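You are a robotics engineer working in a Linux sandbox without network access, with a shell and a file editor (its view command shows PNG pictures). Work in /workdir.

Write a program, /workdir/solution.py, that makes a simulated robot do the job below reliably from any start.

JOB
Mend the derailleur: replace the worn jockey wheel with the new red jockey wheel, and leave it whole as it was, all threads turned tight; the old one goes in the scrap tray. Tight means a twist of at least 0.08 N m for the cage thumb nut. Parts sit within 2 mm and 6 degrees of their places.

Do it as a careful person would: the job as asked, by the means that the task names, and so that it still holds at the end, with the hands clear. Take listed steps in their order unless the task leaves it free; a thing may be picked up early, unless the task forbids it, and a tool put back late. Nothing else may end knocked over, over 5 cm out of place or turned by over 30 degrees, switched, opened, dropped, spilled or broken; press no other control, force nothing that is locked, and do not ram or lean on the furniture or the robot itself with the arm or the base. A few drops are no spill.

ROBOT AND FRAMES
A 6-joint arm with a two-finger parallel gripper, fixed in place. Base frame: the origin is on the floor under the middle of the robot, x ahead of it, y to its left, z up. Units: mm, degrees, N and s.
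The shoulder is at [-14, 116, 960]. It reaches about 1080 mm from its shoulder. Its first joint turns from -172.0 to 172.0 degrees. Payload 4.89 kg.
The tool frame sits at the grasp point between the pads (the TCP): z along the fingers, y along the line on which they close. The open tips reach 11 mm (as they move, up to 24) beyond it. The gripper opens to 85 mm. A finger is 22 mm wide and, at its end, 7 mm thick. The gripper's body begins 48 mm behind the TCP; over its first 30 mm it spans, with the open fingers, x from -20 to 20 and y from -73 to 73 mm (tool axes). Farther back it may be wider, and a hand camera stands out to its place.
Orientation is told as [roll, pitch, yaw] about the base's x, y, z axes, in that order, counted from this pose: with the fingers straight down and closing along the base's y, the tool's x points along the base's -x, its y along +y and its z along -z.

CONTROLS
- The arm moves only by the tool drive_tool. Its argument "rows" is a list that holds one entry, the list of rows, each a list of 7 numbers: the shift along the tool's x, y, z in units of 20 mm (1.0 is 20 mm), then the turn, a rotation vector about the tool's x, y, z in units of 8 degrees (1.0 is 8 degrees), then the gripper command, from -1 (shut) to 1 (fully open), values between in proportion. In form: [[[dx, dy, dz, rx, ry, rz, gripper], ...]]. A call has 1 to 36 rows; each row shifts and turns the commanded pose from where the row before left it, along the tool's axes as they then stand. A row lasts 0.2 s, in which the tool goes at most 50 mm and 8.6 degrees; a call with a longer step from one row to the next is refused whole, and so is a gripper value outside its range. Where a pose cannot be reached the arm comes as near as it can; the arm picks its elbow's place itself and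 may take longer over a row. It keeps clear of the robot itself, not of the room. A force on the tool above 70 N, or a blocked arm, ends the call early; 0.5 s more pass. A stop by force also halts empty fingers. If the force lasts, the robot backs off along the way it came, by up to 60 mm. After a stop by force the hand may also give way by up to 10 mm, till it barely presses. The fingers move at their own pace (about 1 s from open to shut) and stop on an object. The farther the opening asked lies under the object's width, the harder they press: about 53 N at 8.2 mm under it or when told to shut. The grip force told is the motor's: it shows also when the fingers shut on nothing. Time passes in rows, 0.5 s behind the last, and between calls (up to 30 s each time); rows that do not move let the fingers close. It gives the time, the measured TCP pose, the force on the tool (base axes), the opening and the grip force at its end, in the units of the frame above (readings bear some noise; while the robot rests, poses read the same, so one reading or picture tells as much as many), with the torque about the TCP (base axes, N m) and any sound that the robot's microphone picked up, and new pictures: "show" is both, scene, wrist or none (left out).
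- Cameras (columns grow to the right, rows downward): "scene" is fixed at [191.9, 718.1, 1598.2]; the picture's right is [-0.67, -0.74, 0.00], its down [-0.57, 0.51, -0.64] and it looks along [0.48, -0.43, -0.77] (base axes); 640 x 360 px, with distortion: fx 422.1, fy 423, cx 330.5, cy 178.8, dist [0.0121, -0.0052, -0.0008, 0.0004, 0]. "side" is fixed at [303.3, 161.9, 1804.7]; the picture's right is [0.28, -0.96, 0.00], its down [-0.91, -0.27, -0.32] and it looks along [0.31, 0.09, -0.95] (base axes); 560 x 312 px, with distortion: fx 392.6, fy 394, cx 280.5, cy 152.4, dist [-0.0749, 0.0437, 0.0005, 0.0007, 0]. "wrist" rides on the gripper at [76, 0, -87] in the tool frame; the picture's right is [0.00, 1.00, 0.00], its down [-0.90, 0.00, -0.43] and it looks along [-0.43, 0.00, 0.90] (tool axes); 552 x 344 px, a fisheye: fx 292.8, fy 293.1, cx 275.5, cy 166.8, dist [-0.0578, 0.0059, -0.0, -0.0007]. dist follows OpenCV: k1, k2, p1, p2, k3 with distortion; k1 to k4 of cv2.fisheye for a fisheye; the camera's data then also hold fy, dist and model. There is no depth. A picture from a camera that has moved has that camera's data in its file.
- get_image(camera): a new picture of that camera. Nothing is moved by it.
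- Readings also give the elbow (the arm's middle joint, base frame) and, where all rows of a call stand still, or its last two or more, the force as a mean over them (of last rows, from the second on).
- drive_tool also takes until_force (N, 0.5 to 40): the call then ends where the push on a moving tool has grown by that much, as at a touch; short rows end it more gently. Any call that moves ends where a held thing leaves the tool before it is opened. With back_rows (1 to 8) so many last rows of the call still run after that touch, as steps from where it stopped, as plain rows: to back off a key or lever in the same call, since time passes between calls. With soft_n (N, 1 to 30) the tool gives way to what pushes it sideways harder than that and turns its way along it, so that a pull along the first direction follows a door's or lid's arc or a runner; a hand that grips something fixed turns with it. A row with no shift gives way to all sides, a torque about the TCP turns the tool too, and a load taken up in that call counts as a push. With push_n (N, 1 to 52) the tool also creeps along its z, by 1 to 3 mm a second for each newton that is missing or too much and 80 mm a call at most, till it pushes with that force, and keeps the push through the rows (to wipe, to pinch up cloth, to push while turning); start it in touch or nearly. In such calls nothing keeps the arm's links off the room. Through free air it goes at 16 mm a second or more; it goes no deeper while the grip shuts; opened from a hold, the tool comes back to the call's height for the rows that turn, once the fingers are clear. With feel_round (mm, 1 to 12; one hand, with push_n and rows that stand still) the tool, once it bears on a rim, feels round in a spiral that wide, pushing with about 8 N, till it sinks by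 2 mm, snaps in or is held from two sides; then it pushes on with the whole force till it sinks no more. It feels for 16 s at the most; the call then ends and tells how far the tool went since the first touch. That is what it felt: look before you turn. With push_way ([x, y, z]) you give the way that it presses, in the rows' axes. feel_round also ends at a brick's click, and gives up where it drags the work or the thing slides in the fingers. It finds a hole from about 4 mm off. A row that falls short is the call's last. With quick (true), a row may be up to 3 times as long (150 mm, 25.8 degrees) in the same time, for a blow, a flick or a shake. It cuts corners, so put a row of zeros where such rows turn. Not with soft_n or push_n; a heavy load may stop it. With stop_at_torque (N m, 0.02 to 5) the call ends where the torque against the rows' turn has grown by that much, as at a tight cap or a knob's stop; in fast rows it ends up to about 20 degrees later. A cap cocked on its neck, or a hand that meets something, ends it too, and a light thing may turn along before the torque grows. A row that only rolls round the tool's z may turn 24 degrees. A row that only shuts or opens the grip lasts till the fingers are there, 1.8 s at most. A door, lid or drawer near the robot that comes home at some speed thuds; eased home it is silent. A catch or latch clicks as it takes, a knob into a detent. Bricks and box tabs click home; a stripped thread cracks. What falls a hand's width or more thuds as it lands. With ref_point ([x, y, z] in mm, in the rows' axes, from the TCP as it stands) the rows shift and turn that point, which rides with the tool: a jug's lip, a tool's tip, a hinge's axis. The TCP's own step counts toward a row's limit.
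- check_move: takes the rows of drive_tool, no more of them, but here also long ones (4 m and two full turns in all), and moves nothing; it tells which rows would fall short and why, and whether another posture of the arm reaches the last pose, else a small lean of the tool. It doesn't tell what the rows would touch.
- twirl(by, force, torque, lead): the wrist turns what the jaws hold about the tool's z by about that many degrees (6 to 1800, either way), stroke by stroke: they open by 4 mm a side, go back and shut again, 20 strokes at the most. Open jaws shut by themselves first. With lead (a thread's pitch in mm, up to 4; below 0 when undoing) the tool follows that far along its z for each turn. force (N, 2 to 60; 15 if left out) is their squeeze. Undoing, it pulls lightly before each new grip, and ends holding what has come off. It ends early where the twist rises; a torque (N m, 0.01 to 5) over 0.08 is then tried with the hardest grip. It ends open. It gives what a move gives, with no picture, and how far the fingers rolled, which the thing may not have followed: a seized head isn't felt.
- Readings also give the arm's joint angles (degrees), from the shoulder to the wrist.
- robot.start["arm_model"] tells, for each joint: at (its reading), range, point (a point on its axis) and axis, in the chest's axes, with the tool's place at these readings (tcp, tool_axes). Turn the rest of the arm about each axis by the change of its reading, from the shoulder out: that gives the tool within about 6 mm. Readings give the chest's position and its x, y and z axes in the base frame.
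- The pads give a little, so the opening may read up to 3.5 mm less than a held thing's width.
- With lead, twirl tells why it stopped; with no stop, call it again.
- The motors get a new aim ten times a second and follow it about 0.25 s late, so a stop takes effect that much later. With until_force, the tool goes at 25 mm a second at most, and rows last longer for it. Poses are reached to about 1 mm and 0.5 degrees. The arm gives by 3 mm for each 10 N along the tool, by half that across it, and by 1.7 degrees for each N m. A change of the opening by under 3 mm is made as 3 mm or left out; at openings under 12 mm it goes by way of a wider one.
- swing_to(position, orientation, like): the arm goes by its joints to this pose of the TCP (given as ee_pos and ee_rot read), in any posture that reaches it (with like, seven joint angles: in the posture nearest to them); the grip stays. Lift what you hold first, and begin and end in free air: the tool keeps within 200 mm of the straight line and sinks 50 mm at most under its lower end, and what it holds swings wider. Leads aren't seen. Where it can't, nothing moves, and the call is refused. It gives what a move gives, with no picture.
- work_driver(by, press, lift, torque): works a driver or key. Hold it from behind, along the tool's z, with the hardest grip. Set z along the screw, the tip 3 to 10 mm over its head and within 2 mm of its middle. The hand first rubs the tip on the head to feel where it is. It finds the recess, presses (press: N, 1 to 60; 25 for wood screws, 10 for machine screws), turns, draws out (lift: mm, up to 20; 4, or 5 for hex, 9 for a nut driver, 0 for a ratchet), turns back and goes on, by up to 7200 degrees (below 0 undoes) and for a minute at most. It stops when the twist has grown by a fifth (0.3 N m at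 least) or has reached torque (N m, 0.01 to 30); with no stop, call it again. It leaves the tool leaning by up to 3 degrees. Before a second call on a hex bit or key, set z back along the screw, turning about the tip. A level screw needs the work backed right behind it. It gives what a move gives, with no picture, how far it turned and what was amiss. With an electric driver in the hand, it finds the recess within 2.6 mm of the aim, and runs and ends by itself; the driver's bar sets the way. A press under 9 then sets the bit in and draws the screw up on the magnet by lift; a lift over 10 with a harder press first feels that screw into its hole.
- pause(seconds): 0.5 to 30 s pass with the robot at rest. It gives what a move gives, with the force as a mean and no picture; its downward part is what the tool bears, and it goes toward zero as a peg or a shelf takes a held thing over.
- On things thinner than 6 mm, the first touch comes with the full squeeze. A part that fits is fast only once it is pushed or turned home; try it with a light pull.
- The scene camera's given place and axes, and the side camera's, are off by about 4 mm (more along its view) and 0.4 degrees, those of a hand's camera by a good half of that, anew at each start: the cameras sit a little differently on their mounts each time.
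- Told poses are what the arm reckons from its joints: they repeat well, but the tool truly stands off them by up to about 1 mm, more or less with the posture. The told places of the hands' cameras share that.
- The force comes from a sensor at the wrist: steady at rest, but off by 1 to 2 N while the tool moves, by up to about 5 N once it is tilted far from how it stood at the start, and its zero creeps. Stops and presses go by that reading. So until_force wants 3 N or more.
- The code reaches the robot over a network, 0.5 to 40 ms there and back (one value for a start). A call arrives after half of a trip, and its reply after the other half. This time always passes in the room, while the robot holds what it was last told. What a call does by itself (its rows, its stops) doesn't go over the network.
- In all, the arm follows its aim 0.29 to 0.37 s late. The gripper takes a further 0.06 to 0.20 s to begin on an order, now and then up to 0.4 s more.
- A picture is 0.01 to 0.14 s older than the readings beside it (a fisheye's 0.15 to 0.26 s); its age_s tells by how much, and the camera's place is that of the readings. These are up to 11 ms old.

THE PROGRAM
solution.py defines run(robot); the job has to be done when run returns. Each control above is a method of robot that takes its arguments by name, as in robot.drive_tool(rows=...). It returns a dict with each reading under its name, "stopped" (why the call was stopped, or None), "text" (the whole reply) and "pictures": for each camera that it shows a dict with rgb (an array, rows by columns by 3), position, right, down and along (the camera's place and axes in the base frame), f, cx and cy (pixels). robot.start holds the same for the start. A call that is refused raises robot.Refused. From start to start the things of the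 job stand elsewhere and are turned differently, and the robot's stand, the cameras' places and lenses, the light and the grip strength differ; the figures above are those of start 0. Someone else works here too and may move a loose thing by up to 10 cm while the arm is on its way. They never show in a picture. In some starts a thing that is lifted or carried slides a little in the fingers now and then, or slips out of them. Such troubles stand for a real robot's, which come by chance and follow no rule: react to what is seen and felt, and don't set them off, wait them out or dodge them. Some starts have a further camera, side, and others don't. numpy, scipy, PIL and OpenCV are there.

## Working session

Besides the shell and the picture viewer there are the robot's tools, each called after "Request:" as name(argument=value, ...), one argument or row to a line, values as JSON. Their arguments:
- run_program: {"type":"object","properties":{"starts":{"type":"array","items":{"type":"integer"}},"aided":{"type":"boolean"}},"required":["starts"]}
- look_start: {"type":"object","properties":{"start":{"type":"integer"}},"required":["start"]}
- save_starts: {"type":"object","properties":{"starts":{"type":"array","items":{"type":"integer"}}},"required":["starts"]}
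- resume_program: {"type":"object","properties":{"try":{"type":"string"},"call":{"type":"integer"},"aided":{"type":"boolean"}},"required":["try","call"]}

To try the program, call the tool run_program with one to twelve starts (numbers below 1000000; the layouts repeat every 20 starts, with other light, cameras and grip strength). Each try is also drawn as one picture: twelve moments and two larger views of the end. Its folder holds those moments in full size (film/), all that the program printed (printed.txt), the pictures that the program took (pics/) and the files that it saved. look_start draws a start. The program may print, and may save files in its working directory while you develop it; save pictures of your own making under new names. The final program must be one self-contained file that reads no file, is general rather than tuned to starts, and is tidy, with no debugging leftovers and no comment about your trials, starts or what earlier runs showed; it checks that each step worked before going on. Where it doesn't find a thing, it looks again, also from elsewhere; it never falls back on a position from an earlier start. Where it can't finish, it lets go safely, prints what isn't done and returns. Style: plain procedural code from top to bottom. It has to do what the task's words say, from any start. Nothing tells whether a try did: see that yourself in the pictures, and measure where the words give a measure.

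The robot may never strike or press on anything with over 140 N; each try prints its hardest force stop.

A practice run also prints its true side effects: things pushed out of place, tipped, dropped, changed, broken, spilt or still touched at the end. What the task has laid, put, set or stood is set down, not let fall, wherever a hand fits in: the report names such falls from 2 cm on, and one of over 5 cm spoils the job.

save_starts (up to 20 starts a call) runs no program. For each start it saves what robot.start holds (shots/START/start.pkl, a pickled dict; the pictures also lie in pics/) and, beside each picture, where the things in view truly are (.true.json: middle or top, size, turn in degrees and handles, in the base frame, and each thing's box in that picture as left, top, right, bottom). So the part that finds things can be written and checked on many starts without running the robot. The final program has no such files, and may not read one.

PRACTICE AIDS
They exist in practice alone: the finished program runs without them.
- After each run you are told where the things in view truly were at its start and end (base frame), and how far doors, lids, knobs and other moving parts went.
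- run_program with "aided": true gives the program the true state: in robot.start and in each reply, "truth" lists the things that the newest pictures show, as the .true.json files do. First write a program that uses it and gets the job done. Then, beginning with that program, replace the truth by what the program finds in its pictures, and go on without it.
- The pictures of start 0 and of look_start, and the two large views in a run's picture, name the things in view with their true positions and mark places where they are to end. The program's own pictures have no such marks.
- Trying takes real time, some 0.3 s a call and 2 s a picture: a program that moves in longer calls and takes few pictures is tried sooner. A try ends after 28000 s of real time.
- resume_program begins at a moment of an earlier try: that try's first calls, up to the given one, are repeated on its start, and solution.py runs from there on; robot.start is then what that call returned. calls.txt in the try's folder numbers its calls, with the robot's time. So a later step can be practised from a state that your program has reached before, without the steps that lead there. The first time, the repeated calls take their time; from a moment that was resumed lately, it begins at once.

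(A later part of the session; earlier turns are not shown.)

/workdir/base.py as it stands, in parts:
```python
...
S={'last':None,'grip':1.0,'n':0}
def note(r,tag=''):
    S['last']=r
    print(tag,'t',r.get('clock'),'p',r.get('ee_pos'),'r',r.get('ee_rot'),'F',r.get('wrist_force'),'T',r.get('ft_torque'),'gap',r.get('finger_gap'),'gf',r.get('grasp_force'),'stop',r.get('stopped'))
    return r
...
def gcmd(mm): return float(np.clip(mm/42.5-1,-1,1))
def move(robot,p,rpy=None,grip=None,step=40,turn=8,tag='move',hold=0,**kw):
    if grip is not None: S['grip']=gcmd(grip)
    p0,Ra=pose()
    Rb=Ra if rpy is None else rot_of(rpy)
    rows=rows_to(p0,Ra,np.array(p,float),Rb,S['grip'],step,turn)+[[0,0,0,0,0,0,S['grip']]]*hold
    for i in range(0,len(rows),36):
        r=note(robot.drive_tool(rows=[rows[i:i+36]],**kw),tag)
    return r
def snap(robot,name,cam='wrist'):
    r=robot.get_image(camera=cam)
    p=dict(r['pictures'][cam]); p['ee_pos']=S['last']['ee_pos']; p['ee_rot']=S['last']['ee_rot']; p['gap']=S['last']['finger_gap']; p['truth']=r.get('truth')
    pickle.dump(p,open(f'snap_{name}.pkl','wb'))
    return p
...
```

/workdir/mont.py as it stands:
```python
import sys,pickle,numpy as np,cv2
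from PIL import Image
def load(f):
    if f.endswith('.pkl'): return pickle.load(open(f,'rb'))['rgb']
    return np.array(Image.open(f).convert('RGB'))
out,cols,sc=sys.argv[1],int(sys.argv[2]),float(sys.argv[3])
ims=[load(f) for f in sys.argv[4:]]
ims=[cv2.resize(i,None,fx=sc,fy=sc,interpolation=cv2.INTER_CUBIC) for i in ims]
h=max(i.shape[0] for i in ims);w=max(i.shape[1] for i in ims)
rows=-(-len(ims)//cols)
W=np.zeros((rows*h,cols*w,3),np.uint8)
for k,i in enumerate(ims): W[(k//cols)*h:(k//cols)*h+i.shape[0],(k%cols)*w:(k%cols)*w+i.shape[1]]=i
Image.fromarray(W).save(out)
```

View /workdir/v/o1.png

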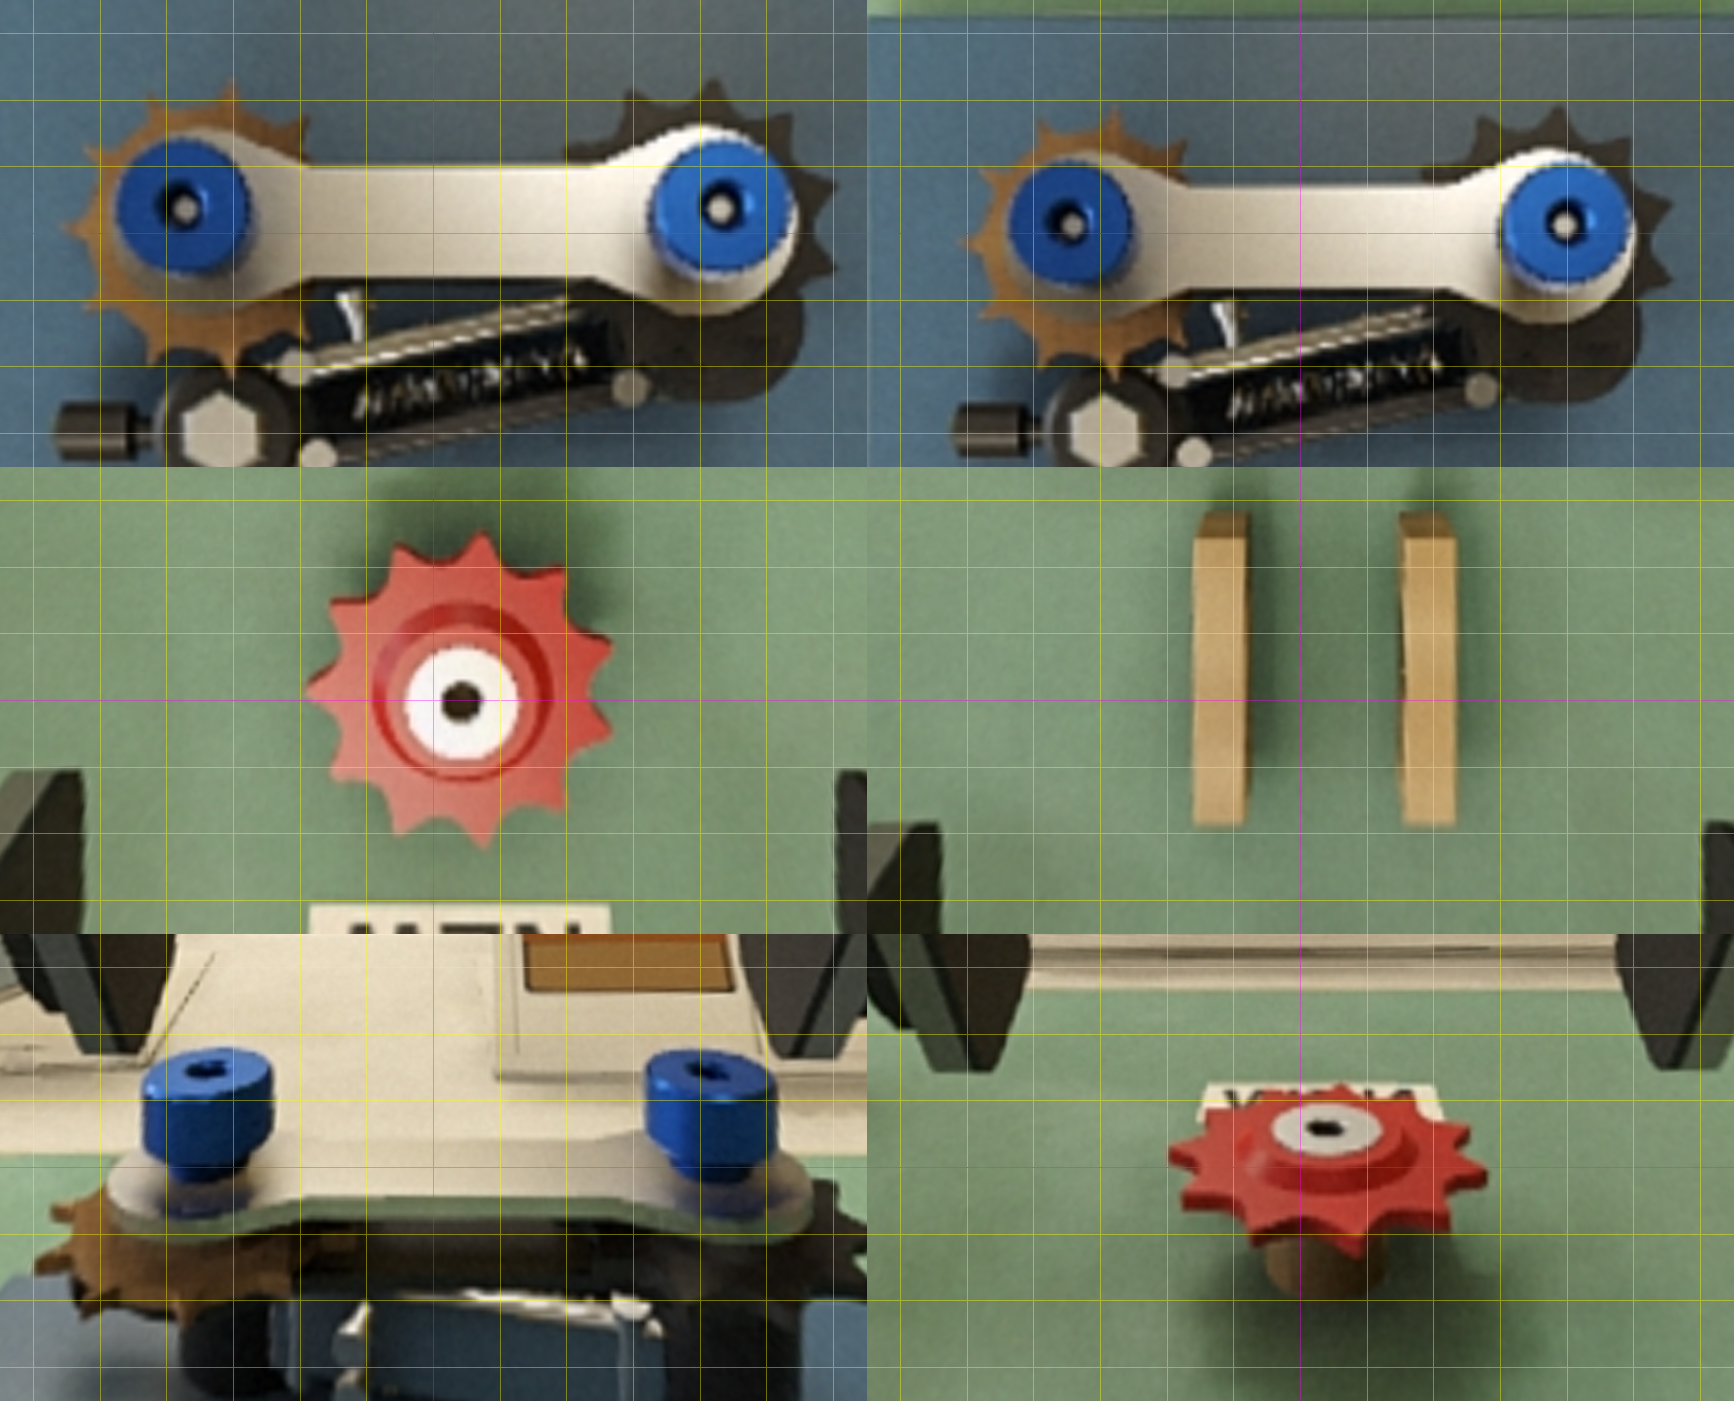

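```bash
cd /workdir && cat >> base.py <<'E'
def fine(robot,p,rpy,tol=0.15,n=4):
    for i in range(n):
        r=move(robot,p,rpy,hold=1,tag='fine')
        if np.linalg.norm(np.array(r['ee_pos'])-p)<tol: break
    return r
def grip(robot,mm):
    S['grip']=gcmd(mm)
    return note(robot.drive_tool(rows=[[[0,0,0,0,0,0,S['grip']]]]),'grip')
def truth(robot,names=('nut',)):
    r=robot.get_image(camera='wrist')
    for t in r.get('truth',[]):
        if any(n in t['name'] for n in names): print('   TRUTH',t['name'],t.get('centre'),t.get('yaw'),t.get('tilt'))
E
cat base.py > solution.py; cat >> solution.py <<'E'
def run(robot):
    note(robot.start)
    move(robot,[630,313,950],[0,0,0],grip=0)
    fine(robot,[630,313,870],[0,0,0])
    r=note(robot.pause(seconds=1),'pause')
    snap(robot,'b0')
    r=move(robot,[630,313,845],[0,0,0],step=1,until_force=3); print(r['text'])
    r=note(robot.pause(seconds=1),'pause')
    move(robot,[630,313,870],[0,0,0])
    grip(robot,30)
    fine(robot,[630,313,844.5],[0,0,0])
    snap(robot,'b1')
    grip(robot,17)
    snap(robot,'b2')
    r=note(robot.twirl(by=-360,force=30,lead=-0.8),'twirl'); print(r['text'])
    truth(robot)
    r=note(robot.twirl(by=-1800,force=30,lead=-0.8),'twirl'); print(r['text'])
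    truth(robot)
    snap(robot,'b3')
E
```

```text
(no output)
```

Request:
run_program(
  starts=[0],
  aided=true,
)

```text
start 0: the program ran to its end; ended at 140 s after 23 calls; force stops 0; side effects: none; picture: runs/003_start0/film.png
truly, at the start (base frame, mm): black jockey wheel middle [630.0, 387.0, 810.0], turned -90.0 degrees; red jockey wheel middle [625.0, 550.0, 768.0], turned -90.0 degrees; cage plate middle [630.0, 350.0, 815.0], turned -90.0 degrees; cage thumb nut middle [630.0, 387.0, 824.0], turned -90.0 degrees; cage thumb nut middle [630.0, 313.0, 824.0], turned -90.0 degrees; worn jockey wheel middle [630.0, 313.0, 810.0], turned -90.0 degrees; scrap top [635.0, 125.0, 756.0], turned -90.0 degrees; derailleur board middle [615.0, 350.0, 754.0], turned -90.0 degrees
truly, at the end (base frame, mm): black jockey wheel middle [630.0, 387.0, 810.0], turned -90.0 degrees; red jockey wheel middle [625.0, 550.0, 768.0], turned -90.0 degrees; cage plate middle [630.0, 350.0, 815.0], turned -90.0 degrees; cage thumb nut middle [630.0, 387.0, 824.0], turned -90.0 degrees; cage thumb nut middle [630.0, 313.0, 827.0], turned 79.0 degrees; worn jockey wheel middle [630.0, 313.0, 810.0], turned -90.0 degrees; scrap top [635.0, 125.0, 756.0], turned -90.0 degrees; derailleur in its jig middle [630.0, 350.0, 790.0], turned -90.0 degrees; derailleur board middle [615.0, 350.0, 754.0], turned -90.0 degrees; scrap tray middle [635.0, 125.0, 766.0], turned -90.0 degrees; carton leaflet middle [939.0, 580.0, 873.0], turned -90.0 degrees; derailleur leaflet middle [926.0, 4.0, 873.0], turned -96.0 degrees
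960.1]
chest axes: [[1.0, 0.0, 0.0], [0.0, 1.0, 0.0], [0.0, 0.0, 1.0]]
stopped in row 17: the force on the tool changed by as much as was asked; the commanded pose now lies on the row's line, as far along as the tool got
pause t 14.4 p [629.6, 313.0, 855.2] r [-0.2, -0.3, 0.0] F [0.2, -0.1, 0.4] T [0.0, 0.01, -0.01] gap 0.0 gf 41.5 stop None
move t 15.3 p [629.9, 313.1, 870.3] r [-0.2, 0.3, 0.0] F [0.0, -0.1, -0.2] T [0.03, -0.01, -0.02] gap 0.0 gf 41.6 stop None
grip t 16.8 p [629.9, 313.0, 870.3] r [-0.2, 0.3, 0.0] F [-0.2, -0.2, -0.2] T [0.04, -0.05, -0.02] gap 30.0 gf 0.1 stop None
fine t 17.9 p [630.1, 313.1, 844.1] r [0.2, 0.0, 0.0] F [-0.2, -0.4, 0.2] T [0.04, -0.04, 0.01] gap 30.0 gf 0.1 stop None
fine t 19.0 p [630.1, 313.1, 844.2] r [0.2, 0.0, 0.0] F [0.1, -0.2, 0.2] T [0.02, 0.0, 0.01] gap 30.0 gf 0.1 stop None
fine t 20.1 p [629.6, 312.9, 844.8] r [-0.5, 0.0, 0.1] F [0.1, -0.3, 0.1] T [0.05, 0.02, -0.01] gap 30.0 gf 0.0 stop None
fine t 21.1 p [629.6, 312.8, 844.9] r [0.2, 0.0, 0.0] F [-0.2, -0.1, 0.0] T [0.01, -0.02, -0.02] gap 30.0 gf 0.1 stop None
grip t 22.9 p [630.5, 313.6, 844.9] r [0.3, 0.0, 0.1] F [1.8, 2.4, 0.3] T [0.07, -0.07, -0.02] gap 18.9 gf 15.8 stop None
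twirl t 70.1 p [629.8, 313.4, 846.6] r [0.4, -0.3, -0.7] F [0.3, 0.0, -0.2] T [0.01, 0.02, -0.01] gap 28.9 gf 0.1 stop None
clock: 70.1
ee_pos: [629.8, 313.4, 846.6]
ee_rot: [0.4, -0.3, -0.7]
wrist_force: [0.3, 0.0, -0.2]
mean force: [0.04, 0.06, -0.17]
ft_torque: [0.01, 0.02, -0.01]
finger_gap: 28.9
grasp_force: 0.1
joint angles: [16.8, 31.3, 0.0, 95.6, 127.2, 89.7, 17.6]
elbow: [268.9, 71.1, 1322.8]
chest position: [-0.0, 0.0, 960.1]
chest axes: [[1.0, 0.0, 0.0], [0.0, 1.0, 0.0], [0.0, 0.0, 1.0]]
fingers rolled: -360.0
strokes: 5
   TRUTH cage thumb nut [630.0, 387.0, 824.0] -90.0 0
   TRUTH cage thumb nut [630.0, 313.0, 825.0] -90.0 0
twirl t 139.8 p [630.0, 313.6, 849.1] r [0.3, -0.6, 169.0] F [0.1, 0.0, -0.3] T [-0.02, 0.01, -0.01] gap 28.9 gf 0.0 stop None
clock: 139.8
ee_pos: [630.0, 313.6, 849.1]
ee_rot: [0.3, -0.6, 169.0]
wrist_force: [0.1, 0.0, -0.3]
mean force: [0.13, 0.07, -0.47]
ft_torque: [-0.02, 0.01, -0.01]
finger_gap: 28.9
grasp_force: 0.0
joint angles: [16.9, 31.5, 0.0, 94.4, 125.3, 90.0, -152.0]
elbow: [270.0, 71.0, 1322.1]
chest position: [-0.0, 0.0, 960.1]
chest axes: [[1.0, 0.0, 0.0], [0.0, 1.0, 0.0], [0.0, 0.0, 1.0]]
fingers rolled: -890.0
strokes: 6
   TRUTH cage thumb nut [630.0, 387.0, 824.0] -90.0 0
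   TRUTH cage thumb nut [630.0, 313.0, 827.0] 79.0 0
```

```bash
cd /workdir && D=runs/003_start0; sed -n 3,12p $D/printed.txt | cut -c1-200; python3 mont.py v/m1.png 2 1.3 $D/snap_b{0,1,2,3}.pkl
```

```text
fine t 4.1 p [630.0, 313.2, 870.0] r [0.0, -0.4, 0.2] F [0.3, -0.2, 0.4] T [0.04, 0.02, -0.01] gap 0.0 gf 41.2 stop None
fine t 5.2 p [631.0, 312.7, 870.3] r [0.0, 0.2, -0.3] F [0.0, 0.1, 0.3] T [0.01, -0.01, -0.02] gap 0.0 gf 41.4 stop None
fine t 6.3 p [629.8, 313.4, 869.3] r [0.2, 0.0, 0.1] F [-0.2, -0.1, 0.1] T [0.01, -0.04, 0.0] gap 0.0 gf 41.0 stop None
fine t 7.4 p [628.9, 312.5, 870.6] r [0.2, 0.0, 0.0] F [-0.1, 0.0, -0.3] T [0.0, -0.01, -0.02] gap 0.0 gf 41.6 stop None
pause t 8.9 p [628.9, 312.6, 870.6] r [0.2, 0.0, 0.0] F [-0.1, 0.1, -0.4] T [-0.01, -0.02, -0.03] gap 0.0 gf 41.3 stop None
move t 12.9 p [629.6, 313.0, 855.2] r [-0.2, -0.3, 0.0] F [0.5, 0.1, 0.9] T [0.0, 0.03, -0.01] gap 0.0 gf 41.6 stop stopped in row 17: the force on the tool changed by as much as was asked; the comman
clock: 12.9
ee_pos: [629.6, 313.0, 855.2]
ee_rot: [-0.2, -0.3, 0.0]
wrist_force: [0.5, 0.1, 0.9]
```

View /workdir/v/m1.png

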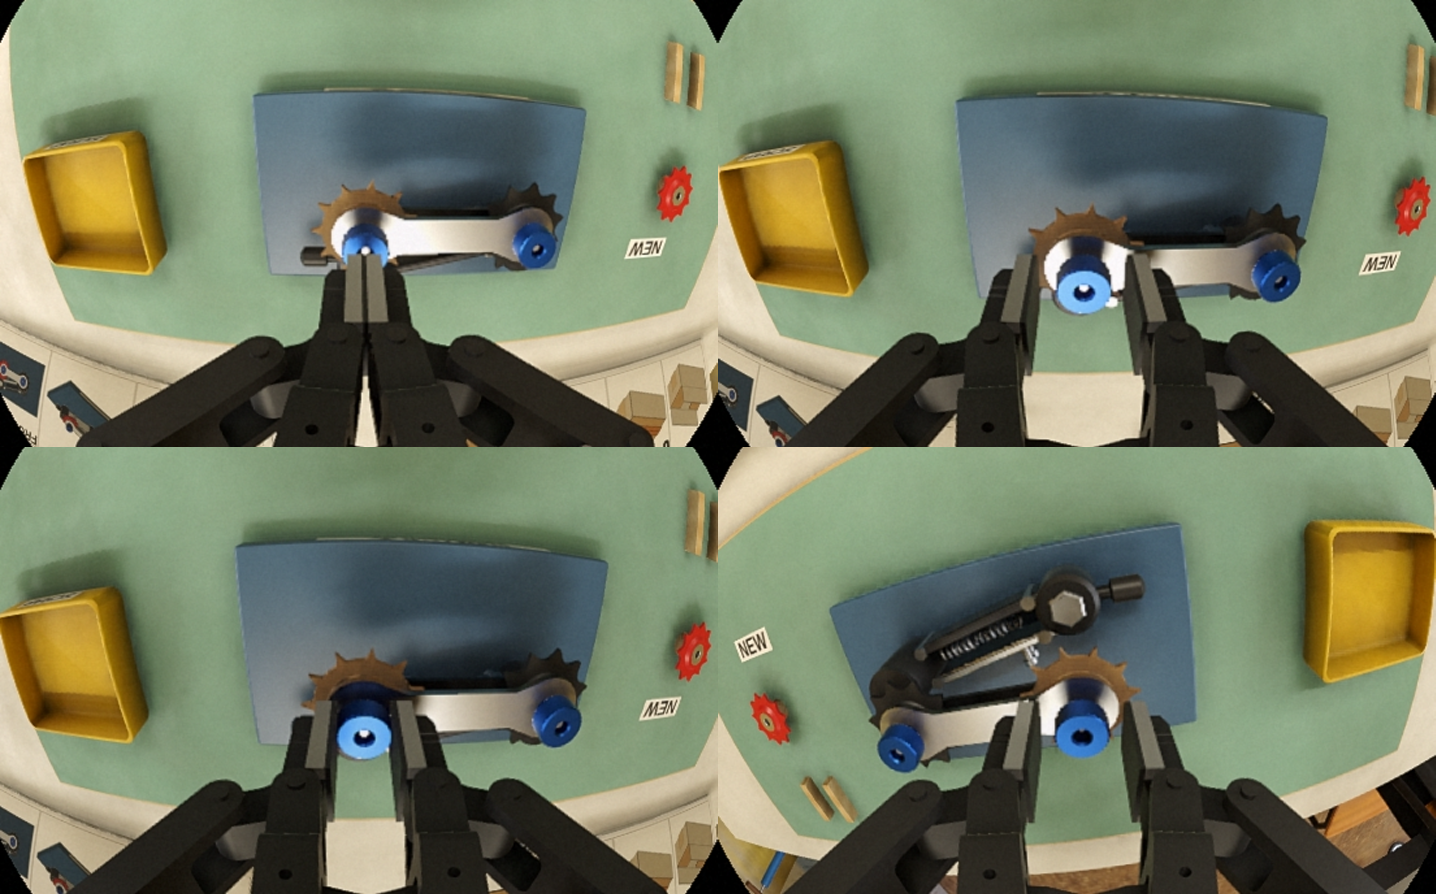

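```bash
cd /workdir && cat base.py > solution.py; cat >> solution.py <<'E'
def run(robot):
    note(robot.start)
    move(robot,[630,313,900],[0,0,0],grip=30)
    g=S['grip']
    def step(d,rv=(0,0,0),n=1,hold=0,**kw):
        rows=[[-d[0]/20/n,d[1]/20/n,-d[2]/20/n,-rv[0]/8/n,rv[1]/8/n,-rv[2]/8/n,g]]*n+[[0,0,0,0,0,0,g]]*hold
        r=robot.drive_tool(rows=[rows],**kw); print(d,rv,n,hold,r['ee_pos'],r['ee_rot'],r['joint angles'])
    for i in range(3): step((0,0,0))
    for i in range(8): step((0.2,0,0))
    for i in range(8): step((-0.2,0,0))
    for i in range(5): step((0,0.2,0))
    for i in range(5): step((0,-0.2,0))
    for i in range(4): step((0,0,10)); step((0,0,-10))
    for i in range(3): step((0,0,10),n=10,hold=3); step((0,0,-10),n=10,hold=3)
    for i in range(10): step((0,0,-1))
    for i in range(3): step((0,0,10),n=5,until_force=5); step((0,0,-10),n=5,until_force=5)
    for i in range(6): step((0,0,0),(0,0,24))
E
```

```text
(no output)
```

Request:
run_program(
  starts=[0],
)

```text
start 0: the program ran to its end; ended at 80 s after 66 calls; force stops 0; side effects: none; picture: runs/004_start0/film.png
truly, at the start (base frame, mm): black jockey wheel middle [630.0, 387.0, 810.0], turned -90.0 degrees; red jockey wheel middle [625.0, 550.0, 768.0], turned -90.0 degrees; cage plate middle [630.0, 350.0, 815.0], turned -90.0 degrees; cage thumb nut middle [630.0, 387.0, 824.0], turned -90.0 degrees; cage thumb nut middle [630.0, 313.0, 824.0], turned -90.0 degrees; worn jockey wheel middle [630.0, 313.0, 810.0], turned -90.0 degrees; scrap top [635.0, 125.0, 756.0], turned -90.0 degrees; derailleur board middle [615.0, 350.0, 754.0], turned -90.0 degrees
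truly, at the end (base frame, mm): black jockey wheel middle [630.0, 387.0, 810.0], turned -90.0 degrees; red jockey wheel middle [625.0, 550.0, 768.0], turned -90.0 degrees; cage plate middle [630.0, 350.0, 815.0], turned -90.0 degrees; cage thumb nut middle [630.0, 387.0, 824.0], turned -90.0 degrees; cage thumb nut middle [630.0, 313.0, 824.0], turned -90.0 degrees; worn jockey wheel middle [630.0, 313.0, 810.0], turned -90.0 degrees; scrap top [635.0, 125.0, 756.0], turned -90.0 degrees; derailleur in its jig middle [630.0, 350.0, 790.0], turned -90.0 degrees; derailleur board middle [615.0, 350.0, 754.0], turned -90.0 degrees; scrap tray middle [635.0, 125.0, 766.0], turned -90.0 degrees; carton leaflet middle [939.0, 580.0, 873.0], turned -90.0 degrees; derailleur leaflet middle [926.0, 4.0, 873.0], turned -96.0 degrees
16.8, 26.9, 0.0, 91.5, 118.3, 90.0, 16.7]
(0, 0, -10) (0, 0, 0) 10 3 [630.6, 312.8, 900.4] [0.0, 0.1, 0.1] [16.9, 27.6, 0.0, 92.1, 119.6, 90.0, 16.7]
(0, 0, -1) (0, 0, 0) 1 0 [630.7, 312.8, 899.2] [0.0, 0.1, 0.1] [16.9, 27.7, 0.0, 92.2, 119.7, 90.0, 16.7]
(0, 0, -1) (0, 0, 0) 1 0 [630.8, 312.8, 898.3] [0.0, 0.1, 0.1] [16.9, 27.7, 0.0, 92.2, 119.8, 90.0, 16.7]
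(0, 0, -1) (0, 0, 0) 1 0 [630.5, 313.0, 897.2] [0.0, 0.1, 0.1] [16.9, 27.8, 0.0, 92.3, 120.0, 90.0, 16.7]
(0, 0, -1) (0, 0, 0) 1 0 [630.5, 313.1, 896.1] [0.0, 0.1, 0.1] [16.9, 27.9, 0.0, 92.4, 120.1, 90.0, 16.7]
(0, 0, -1) (0, 0, 0) 1 0 [630.5, 313.2, 895.0] [0.0, 0.1, 0.1] [16.9, 27.9, 0.0, 92.4, 120.2, 90.0, 16.7]
(0, 0, -1) (0, 0, 0) 1 0 [630.5, 312.7, 893.8] [0.0, 0.1, 0.1] [16.9, 28.0, 0.0, 92.5, 120.4, 90.0, 16.7]
(0, 0, -1) (0, 0, 0) 1 0 [630.5, 312.9, 893.0] [0.0, 0.1, 0.1] [16.9, 28.1, 0.0, 92.6, 120.5, 90.0, 16.7]
(0, 0, -1) (0, 0, 0) 1 0 [630.5, 313.0, 892.0] [0.0, 0.1, 0.1] [16.9, 28.1, 0.0, 92.6, 120.6, 90.0, 16.7]
(0, 0, -1) (0, 0, 0) 1 0 [630.4, 312.9, 890.9] [0.0, 0.1, 0.1] [16.9, 28.2, 0.0, 92.7, 120.8, 90.0, 16.7]
(0, 0, -1) (0, 0, 0) 1 0 [630.5, 313.0, 889.7] [0.0, 0.1, 0.1] [16.9, 28.3, 0.0, 92.8, 120.9, 90.0, 16.7]
(0, 0, 10) (0, 0, 0) 5 0 [630.7, 313.1, 899.7] [0.0, 0.1, 0.1] [16.9, 27.6, 0.0, 92.1, 119.7, 90.0, 16.7]
(0, 0, -10) (0, 0, 0) 5 0 [630.3, 313.1, 890.2] [0.0, 0.1, 0.1] [16.9, 28.2, 0.0, 92.8, 120.9, 90.0, 16.7]
(0, 0, 10) (0, 0, 0) 5 0 [630.7, 313.1, 899.8] [0.0, 0.1, 0.1] [16.9, 27.6, 0.0, 92.2, 119.6, 90.0, 16.7]
(0, 0, -10) (0, 0, 0) 5 0 [630.2, 312.9, 890.4] [0.0, 0.1, 0.1] [16.9, 28.2, 0.0, 92.8, 120.9, 90.0, 16.7]
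(0, 0, 10) (0, 0, 0) 5 0 [630.3, 313.2, 899.9] [0.0, 0.1, 0.1] [16.9, 27.6, 0.0, 92.1, 119.6, 90.0, 16.7]
(0, 0, -10) (0, 0, 0) 5 0 [630.0, 313.1, 890.4] [0.0, 0.1, 0.1] [16.9, 28.2, 0.0, 92.7, 120.8, 90.0, 16.7]
(0, 0, 0) (0, 0, 24) 1 0 [630.0, 313.2, 890.4] [0.0, 0.1, 23.9] [16.9, 28.2, 0.0, 92.8, 120.9, 90.0, -7.0]
(0, 0, 0) (0, 0, 24) 1 0 [630.0, 313.2, 890.5] [0.0, 0.1, 48.1] [16.9, 28.2, 0.0, 92.8, 120.9, 90.1, -31.2]
(0, 0, 0) (0, 0, 24) 1 0 [630.0, 313.1, 890.4] [0.0, 0.1, 72.1] [16.9, 28.2, 0.0, 92.8, 121.0, 90.1, -55.2]
(0, 0, 0) (0, 0, 24) 1 0 [630.0, 313.1, 890.4] [0.0, 0.1, 95.9] [16.9, 28.2, 0.0, 92.9, 121.0, 90.1, -79.0]
(0, 0, 0) (0, 0, 24) 1 0 [629.9, 313.2, 890.5] [0.0, 0.1, 120.0] [16.9, 28.2, 0.0, 92.9, 121.1, 90.1, -103.1]
(0, 0, 0) (0, 0, 24) 1 0 [629.9, 313.2, 890.5] [0.0, 0.1, 143.9] [16.9, 28.1, 0.0, 92.9, 121.2, 90.1, -127.0]
```

```bash
cd /workdir && cat $(ls -d runs/* | tail -1)/printed.txt | cut -c1-150 | sed 's/, / /g'
```

```text
 t 0.0 p [302.1 314.5 1066.0] r [0.0 0.0 0.1] F [-0.1 0.2 0.0] T [-0.02 -0.01 0.0] gap 85.1 gf 0.0 stop None
move t 2.7 p [630.5 313.2 900.3] r [0.0 0.2 0.1] F [0.1 -0.2 0.1] T [0.0 -0.01 -0.01] gap 30.3 gf 0.0 stop None
(0 0 0) (0 0 0) 1 0 [630.3 313.2 900.1] [0.0 0.1 0.1] [16.9 27.6 0.0 92.1 119.6 90.0 16.7]
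(0 0 0) (0 0 0) 1 0 [630.3 313.2 900.1] [0.0 0.1 0.1] [16.9 27.6 0.0 92.1 119.6 90.0 16.7]
(0 0 0) (0 0 0) 1 0 [630.3 313.2 900.1] [0.0 0.1 0.1] [16.9 27.6 0.0 92.1 119.6 90.0 16.7]
(0.2 0 0) (0 0 0) 1 0 [630.3 313.2 900.1] [0.0 0.1 0.1] [16.9 27.6 0.0 92.1 119.6 90.0 16.7]
(0.2 0 0) (0 0 0) 1 0 [630.3 313.2 900.1] [0.0 0.1 0.1] [16.9 27.6 0.0 92.1 119.6 90.0 16.7]
(0.2 0 0) (0 0 0) 1 0 [630.9 312.7 900.2] [0.0 0.1 0.1] [16.8 27.6 0.0 92.1 119.6 90.0 16.7]
(0.2 0 0) (0 0 0) 1 0 [630.8 312.8 900.2] [0.0 0.1 0.1] [16.8 27.6 0.0 92.1 119.6 90.0 16.7]
(0.2 0 0) (0 0 0) 1 0 [630.8 312.8 900.3] [0.0 0.1 0.1] [16.8 27.6 0.0 92.1 119.6 90.0 16.7]
(0.2 0 0) (0 0 0) 1 0 [630.8 312.8 900.3] [0.0 0.1 0.1] [16.8 27.6 0.0 92.1 119.6 90.0 16.7]
(0.2 0 0) (0 0 0) 1 0 [632.2 313.0 900.5] [0.0 0.1 0.1] [16.8 27.8 0.0 91.8 119.4 90.0 16.7]
(0.2 0 0) (0 0 0) 1 0 [631.9 313.1 900.6] [0.0 0.1 0.1] [16.8 27.7 0.0 91.9 119.5 90.0 16.7]
(-0.2 0 0) (0 0 0) 1 0 [631.9 313.1 900.6] [0.0 0.1 0.1] [16.8 27.7 0.0 91.9 119.5 90.0 16.7]
(-0.2 0 0) (0 0 0) 1 0 [631.9 313.1 900.6] [0.0 0.1 0.1] [16.8 27.7 0.0 91.9 119.5 90.0 16.7]
(-0.2 0 0) (0 0 0) 1 0 [631.9 313.1 900.6] [0.0 0.1 0.1] [16.8 27.7 0.0 91.9 119.5 90.0 16.7]
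(-0.2 0 0) (0 0 0) 1 0 [631.9 313.1 900.6] [0.0 0.1 0.1] [16.8 27.7 0.0 91.9 119.5 90.0 16.7]
(-0.2 0 0) (0 0 0) 1 0 [630.9 312.6 900.1] [0.0 0.1 0.1] [16.8 27.6 0.0 92.1 119.5 90.0 16.7]
(-0.2 0 0) (0 0 0) 1 0 [630.6 313.0 900.2] [0.0 0.1 0.1] [16.9 27.6 0.0 92.1 119.6 90.0 16.7]
(-0.2 0 0) (0 0 0) 1 0 [630.6 313.0 900.2] [0.0 0.1 0.1] [16.9 27.6 0.0 92.1 119.6 90.0 16.7]
(-0.2 0 0) (0 0 0) 1 0 [630.6 313.0 900.2] [0.0 0.1 0.1] [16.9 27.6 0.0 92.1 119.6 90.0 16.7]
(0 0.2 0) (0 0 0) 1 0 [630.6 313.0 900.2] [0.0 0.1 0.1] [16.9 27.6 0.0 92.1 119.6 90.0 16.7]
(0 0.2 0) (0 0 0) 1 0 [630.6 313.0 900.2] [0.0 0.1 0.1] [16.9 27.6 0.0 92.1 119.6 90.0 16.7]
(0 0.2 0) (0 0 0) 1 0 [630.6 313.0 900.2] [0.0 0.1 0.1] [16.9 27.6 0.0 92.1 119.6 90.0 16.7]
(0 0.2 0) (0 0 0) 1 0 [630.6 313.0 900.2] [0.0 0.1 0.1] [16.9 27.6 0.0 92.1 119.6 90.0 16.7]
(0 0.2 0) (0 0 0) 1 0 [629.9 313.7 900.5] [0.0 0.1 0.1] [16.9 27.5 0.0 92.2 119.6 90.0 16.8]
(0 -0.2 0) (0 0 0) 1 0 [629.9 313.6 900.5] [0.0 0.1 0.1] [16.9 27.5 0.0 92.2 119.6 90.0 16.8]
(0 -0.2 0) (0 0 0) 1 0 [629.9 313.7 900.5] [0.0 0.1 0.1] [16.9 27.5 0.0 92.2 119.6 90.0 16.8]
(0 -0.2 0) (0 0 0) 1 0 [630.6 313.0 900.5] [0.0 0.1 0.1] [16.9 27.6 0.0 92.1 119.5 90.0 16.7]
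(0 -0.2 0) (0 0 0) 1 0 [630.6 313.0 900.5] [0.0 0.1 0.1] [16.9 27.6 0.0 92.1 119.5 90.0 16.7]
(0 -0.2 0) (0 0 0) 1 0 [630.6 313.0 900.5] [0.0 0.1 0.1] [16.9 27.6 0.0 92.1 119.5 90.0 16.7]
(0 0 10) (0 0 0) 1 0 [630.3 313.1 910.0] [0.0 0.1 0.1] [16.9 26.9 0.0 91.5 118.3 90.0 16.7]
(0 0 -10) (0 0 0) 1 0 [630.7 313.1 900.5] [0.0 0.1 0.1] [16.9 27.6 0.0 92.1 119.6 90.0 16.7]
(0 0 10) (0 0 0) 1 0 [630.4 313.0 910.0] [0.0 0.1 0.1] [16.9 26.9 0.0 91.5 118.3 90.0 16.7]
(0 0 -10) (0 0 0) 1 0 [630.5 313.0 900.2] [0.0 0.1 0.1] [16.9 27.6 0.0 92.1 119.6 90.0 16.7]
(0 0 10) (0 0 0) 1 0 [630.4 313.2 909.8] [0.0 0.1 0.1] [16.9 26.9 0.0 91.5 118.3 90.0 16.7]
(0 0 -10) (0 0 0) 1 0 [630.2 313.1 900.4] [0.0 0.1 0.1] [16.9 27.5 0.0 92.1 119.6 90.0 16.7]
(0 0 10) (0 0 0) 1 0 [630.3 313.1 910.1] [0.0 0.1 0.1] [16.9 26.9 0.0 91.5 118.3 90.0 16.7]
(0 0 -10) (0 0 0) 1 0 [630.1 313.1 900.4] [0.0 0.1 0.1] [16.9 27.5 0.0 92.2 119.6 90.0 16.7]
(0 0 10) (0 0 0) 10 3 [629.8 312.9 910.2] [0.0 0.1 0.1] [16.9 26.9 0.0 91.6 118.3 90.0 16.7]
(0 0 -10) (0 0 0) 10 3 [630.2 313.4 900.2] [0.0 0.1 0.1] [16.9 27.6 0.0 92.2 119.6 90.0 16.7]
(0 0 10) (0 0 0) 10 3 [629.8 312.9 909.7] [0.0 0.1 0.1] [16.9 26.9 0.0 91.6 118.4 90.0 16.7]
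(0 0 -10) (0 0 0) 10 3 [630.1 313.3 900.5] [0.0 0.1 0.1] [16.9 27.5 0.0 92.1 119.5 90.0 16.8]
(0 0 10) (0 0 0) 10 3 [630.4 312.6 909.8] [0.0 0.1 0.1] [16.8 26.9 0.0 91.5 118.3 90.0 16.7]
(0 0 -10) (0 0 0) 10 3 [630.6 312.8 900.4] [0.0 0.1 0.1] [16.9 27.6 0.0 92.1 119.6 90.0 16.7]
(0 0 -1) (0 0 0) 1 0 [630.7 312.8 899.2] [0.0 0.1 0.1] [16.9 27.7 0.0 92.2 119.7 90.0 16.7]
(0 0 -1) (0 0 0) 1 0 [630.8 312.8 898.3] [0.0 0.1 0.1] [16.9 27.7 0.0 92.2 119.8 90.0 16.7]
(0 0 -1) (0 0 0) 1 0 [630.5 313.0 897.2] [0.0 0.1 0.1] [16.9 27.8 0.0 92.3 120.0 90.0 16.7]
(0 0 -1) (0 0 0) 1 0 [630.5 313.1 896.1] [0.0 0.1 0.1] [16.9 27.9 0.0 92.4 120.1 90.0 16.7]
(0 0 -1) (0 0 0) 1 0 [630.5 313.2 895.0] [0.0 0.1 0.1] [16.9 27.9 0.0 92.4 120.2 90.0 16.7]
(0 0 -1) (0 0 0) 1 0 [630.5 312.7 893.8] [0.0 0.1 0.1] [16.9 28.0 0.0 92.5 120.4 90.0 16.7]
(0 0 -1) (0 0 0) 1 0 [630.5 312.9 893.0] [0.0 0.1 0.1] [16.9 28.1 0.0 92.6 120.5 90.0 16.7]
(0 0 -1) (0 0 0) 1 0 [630.5 313.0 892.0] [0.0 0.1 0.1] [16.9 28.1 0.0 92.6 120.6 90.0 16.7]
(0 0 -1) (0 0 0) 1 0 [630.4 312.9 890.9] [0.0 0.1 0.1] [16.9 28.2 0.0 92.7 120.8 90.0 16.7]
(0 0 -1) (0 0 0) 1 0 [630.5 313.0 889.7] [0.0 0.1 0.1] [16.9 28.3 0.0 92.8 120.9 90.0 16.7]
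(0 0 10) (0 0 0) 5 0 [630.7 313.1 899.7] [0.0 0.1 0.1] [16.9 27.6 0.0 92.1 119.7 90.0 16.7]
(0 0 -10) (0 0 0) 5 0 [630.3 313.1 890.2] [0.0 0.1 0.1] [16.9 28.2 0.0 92.8 120.9 90.0 16.7]
(0 0 10) (0 0 0) 5 0 [630.7 313.1 899.8] [0.0 0.1 0.1] [16.9 27.6 0.0 92.2 119.6 90.0 16.7]
(0 0 -10) (0 0 0) 5 0 [630.2 312.9 890.4] [0.0 0.1 0.1] [16.9 28.2 0.0 92.8 120.9 90.0 16.7]
(0 0 10) (0 0 0) 5 0 [630.3 313.2 899.9] [0.0 0.1 0.1] [16.9 27.6 0.0 92.1 119.6 90.0 16.7]
(0 0 -10) (0 0 0) 5 0 [630.0 313.1 890.4] [0.0 0.1 0.1] [16.9 28.2 0.0 92.7 120.8 90.0 16.7]
(0 0 0) (0 0 24) 1 0 [630.0 313.2 890.4] [0.0 0.1 23.9] [16.9 28.2 0.0 92.8 120.9 90.0 -7.0]
(0 0 0) (0 0 24) 1 0 [630.0 313.2 890.5] [0.0 0.1 48.1] [16.9 28.2 0.0 92.8 120.9 90.1 -31.2]
(0 0 0) (0 0 24) 1 0 [630.0 313.1 890.4] [0.0 0.1 72.1] [16.9 28.2 0.0 92.8 121.0 90.1 -55.2]
(0 0 0) (0 0 24) 1 0 [630.0 313.1 890.4] [0.0 0.1 95.9] [16.9 28.2 0.0 92.9 121.0 90.1 -79.0]
(0 0 0) (0 0 24) 1 0 [629.9 313.2 890.5] [0.0 0.1 120.0] [16.9 28.2 0.0 92.9 121.1 90.1 -103.1]
(0 0 0) (0 0 24) 1 0 [629.9 313.2 890.5] [0.0 0.1 143.9] [16.9 28.1 0.0 92.9 121.2 90.1 -127.0]
```

```bash
cd /workdir && cat > base.py <<'E'
import numpy as np, cv2, pickle
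from scipy.spatial.transform import Rotation as Rot
R0=np.diag([-1.,1.,-1.])
def rot_of(rpy): return Rot.from_euler('xyz',rpy,degrees=True).as_matrix()@R0
S={'last':None,'grip':1.0,'p':None,'R':None,'n':1}
def note(r,tag='',reset=False):
    S['last']=r
    p=np.array(r['ee_pos'],float)
    if reset or S['p'] is None or r.get('stopped'):
        S['p']=p;S['R']=rot_of(r['ee_rot']);S['n']=1
    extra=[l for l in r['text'].split('\n') if l.split(':')[0] not in ('clock','ee_pos','ee_rot','wrist_force','ft_torque','finger_gap','grasp_force','joint angles','elbow','chest position','chest axes','mean force')]
    print(tag,'t',r.get('clock'),'p',*r.get('ee_pos'),'r',*r.get('ee_rot'),'F',*r.get('mean force',r.get('wrist_force')),'T',*r.get('ft_torque'),'gap',r.get('finger_gap'),'gf',r.get('grasp_force'),' | '.join(e[:230] for e in extra))
    return r
def rows_to(p0,Ra,p1,Rb,grip,step=40,turn=8):
    rv=Rot.from_matrix(Ra.T@Rb).as_rotvec(degrees=True)
    n=int(max(1,np.ceil(np.linalg.norm(p1-p0)/step),np.ceil(np.linalg.norm(rv)/turn)))
    rows=[];R=Ra.copy()
    for i in range(n):
        rows.append([*(R.T@(p1-p0)/n/20),*(rv/n/8),grip]); R=R@Rot.from_rotvec(rv/n,degrees=True).as_matrix()
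    return [[float(x) for x in r] for r in rows]
def gcmd(mm): return float(np.clip(mm/42.5-1,-1,1))
def move(robot,p,rpy=None,grip=None,step=40,turn=8,tag='move',hold=0,**kw):
    if grip is not None: S['grip']=gcmd(grip)
    if np.isscalar(rpy): rpy=[0,0,rpy]
    Rb=S['R'] if rpy is None else rot_of(rpy)
    p=np.array(p,float)
    rows=rows_to(S['p'],S['R'],p,Rb,S['grip'],step,turn)+[[0,0,0,0,0,0,S['grip']]]*hold
    S['p']=p;S['R']=Rb
    for i in range(0,len(rows),36):
        r=note(robot.drive_tool(rows=[rows[i:i+36]],**kw),tag,reset='push_n' in kw or 'soft_n' in kw)
        if r['stopped']: break
    if not kw and not r['stopped'] and np.linalg.norm(r['wrist_force'])<2:
        S['n']+=1; S['p']=S['p']+(np.array(r['ee_pos'])-S['p'])/min(S['n'],6)
    return r
def rel(robot,d,**kw): return move(robot,S['p']+np.array(d,float),**kw)
def snap(robot,name,cam='wrist'):
    r=robot.get_image(camera=cam)
    p=dict(r['pictures'][cam]); p['ee_pos']=S['last']['ee_pos']; p['ee_rot']=S['last']['ee_rot']; p['gap']=S['last']['finger_gap']; p['truth']=r.get('truth')
    pickle.dump(p,open(f'snap_{name}.pkl','wb'))
    return p
def grip(robot,mm):
    S['grip']=gcmd(mm)
    return note(robot.drive_tool(rows=[[[0,0,0,0,0,0,S['grip']]]]),'grip')
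def truth(robot,names=('nut',)):
    r=robot.get_image(camera='wrist')
    for t in r.get('truth',[]):
        if any(n in t['name'] for n in names): print('   TRUTH',t['name'],t.get('centre'),t.get('yaw'),t.get('tilt'))
def twirl(robot,**kw):
    r=note(robot.twirl(**kw),'twirl',reset=True); return r
E
cat base.py > solution.py; cat >> solution.py <<'E'
def run(robot):
    note(robot.start)
    for k,y in enumerate((313,387)):
        move(robot,[630,y,900],0,grip=30)
        move(robot,[630,y,844.5],0,step=15)
        for i in range(6):
            r=twirl(robot,by=-1800,force=30,lead=-0.8)
            truth(robot)
            if r['finger_gap']<21: break
        snap(robot,f'c{k}0')
        S['grip']=gcmd(15)
        rel(robot,[0,0,15],step=2)
        truth(robot)
        yaw=S['last']['ee_rot'][2]
        move(robot,S['p'],yaw/2);move(robot,S['p'],0)
        snap(robot,f'c{k}1')
        move(robot,[520,y,S['p'][2]],0)
        move(robot,[520,y,790],0)
        move(robot,[520,y,772],0,step=1,until_force=3)
        grip(robot,30)
        rel(robot,[0,0,20]); snap(robot,f'c{k}2'); truth(robot)
        move(robot,[520,y,900],0)
    move(robot,[630,350,880],0,grip=85); snap(robot,'c3')
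    move(robot,[620,350,850],[0,-35,0]); snap(robot,'c4')
    move(robot,[630,350,880],0)
E
```

```text
(no output)
```

Request:
run_program(
  starts=[0],
  aided=true,
)

```text
start 0: the program ran to its end; ended at 468 s after 53 calls; force stops 0; side effects: none; picture: runs/005_start0/film.png
truly, at the start (base frame, mm): black jockey wheel middle [630.0, 387.0, 810.0], turned -90.0 degrees; red jockey wheel middle [625.0, 550.0, 768.0], turned -90.0 degrees; cage plate middle [630.0, 350.0, 815.0], turned -90.0 degrees; cage thumb nut middle [630.0, 387.0, 824.0], turned -90.0 degrees; cage thumb nut middle [630.0, 313.0, 824.0], turned -90.0 degrees; worn jockey wheel middle [630.0, 313.0, 810.0], turned -90.0 degrees; scrap top [635.0, 125.0, 756.0], turned -90.0 degrees; derailleur board middle [615.0, 350.0, 754.0], turned -90.0 degrees
truly, at the end (base frame, mm): black jockey wheel middle [630.0, 387.0, 810.0], turned -90.0 degrees; red jockey wheel middle [625.0, 550.0, 768.0], turned -90.0 degrees; cage plate middle [630.0, 350.0, 815.0], turned -90.0 degrees; cage thumb nut middle [520.0, 386.0, 759.0], turned -87.0 degrees; cage thumb nut middle [520.0, 312.0, 759.0], turned -91.0 degrees; worn jockey wheel middle [630.0, 313.0, 810.0], turned -90.0 degrees; scrap top [635.0, 125.0, 756.0], turned -90.0 degrees; derailleur in its jig middle [630.0, 350.0, 790.0], turned -90.0 degrees; derailleur board middle [615.0, 350.0, 754.0], turned -90.0 degrees; scrap tray middle [635.0, 125.0, 766.0], turned -90.0 degrees; carton leaflet middle [939.0, 580.0, 873.0], turned -90.0 degrees
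F 0.0 -0.1 0.0 T 0.02 0.0 0.01 gap 18.9 gf 52.5 fingers rolled: -180.0 | strokes: 2 | stopped: it has come off its thread and is still held
   TRUTH cage thumb nut [630.0, 387.0, 834.0] 82.0 1
   TRUTH cage thumb nut [520.0, 312.0, 759.0] -91.0 0
move t 447.6 p 629.8 387.8 870.5 r -0.3 0.3 169.6 F 0.1 -0.1 0.2 T 0.01 0.0 -0.02 gap 18.9 gf 23.1 joints allow a turn about the tool's z of: [320.0, -20.0]
   TRUTH cage thumb nut [630.0, 387.0, 849.0] 82.0 1
   TRUTH cage thumb nut [520.0, 312.0, 759.0] -91.0 0
move t 450.6 p 629.8 387.7 870.3 r -0.1 0.0 85.0 F 0.3 -0.1 0.1 T 0.0 0.03 -0.01 gap 18.9 gf 23.0 joints allow a turn about the tool's z of: [230.0, -110.0]
move t 453.4 p 629.8 387.6 870.5 r -0.2 0.0 0.1 F 0.2 0.2 0.4 T -0.03 0.02 -0.01 gap 18.9 gf 23.1 joints allow a turn about the tool's z of: [150.0, -190.0]
move t 454.8 p 519.6 386.8 870.7 r -0.2 0.0 0.2 F 0.0 -0.1 0.3 T 0.01 -0.01 0.01 gap 18.9 gf 23.1 joints allow a turn about the tool's z of: [140.0, -200.0]
move t 456.1 p 519.8 387.0 790.2 r -0.2 0.0 0.2 F 0.1 0.1 0.5 T 0.0 0.01 0.02 gap 18.9 gf 22.9 joints allow a turn about the tool's z of: [140.0, -200.0]
move t 459.3 p 519.7 386.9 780.2 r -0.2 0.0 0.2 F 0.1 0.1 0.8 T -0.01 -0.02 0.01 gap 18.9 gf 23.3 joints allow a turn about the tool's z of: [140.0, -200.0] | stopped in row 14: the force on the tool changed by as much as was asked; the commanded pose now lies on the row's line, as far along as the tool got
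grip t 460.6 p 519.7 386.9 780.2 r -0.2 0.0 0.2 F 0.07 -0.02 0.68 T -0.01 -0.01 0.01 gap 30.0 gf 0.1 joints allow a turn about the tool's z of: [140.0, -200.0]
move t 461.5 p 519.4 387.0 800.0 r -0.2 0.0 0.2 F 0.0 0.3 -0.1 T -0.05 -0.01 -0.03 gap 30.0 gf 0.1 joints allow a turn about the tool's z of: [140.0, -200.0]
   TRUTH cage thumb nut [520.0, 386.0, 759.0] -87.0 0
   TRUTH cage thumb nut [520.0, 312.0, 759.0] -91.0 0
move t 462.8 p 520.2 386.2 900.0 r 0.3 0.2 -0.3 F -0.2 -0.1 0.3 T 0.01 -0.02 -0.02 gap 30.0 gf 0.1 joints allow a turn about the tool's z of: [140.0, -200.0]
move t 464.8 p 629.7 349.5 879.4 r 0.3 -0.1 -0.3 F -0.5 0.3 0.4 T -0.06 -0.07 -0.02 gap 85.1 gf 0.1 joints allow a turn about the tool's z of: [150.0, -190.0]
move t 466.5 p 619.9 349.8 849.6 r 0.3 -35.0 -0.2 F 1.1 0.5 0.7 T -0.11 0.16 -0.04 gap 85.1 gf 0.1 joints allow a turn about the tool's z of: [150.0, -190.0]
move t 468.2 p 629.9 350.2 880.2 r 0.3 0.0 -0.1 F 0.3 0.1 0.0 T 0.0 0.04 -0.02 gap 85.1 gf 0.1 joints allow a turn about the tool's z of: [150.0, -190.0]
```

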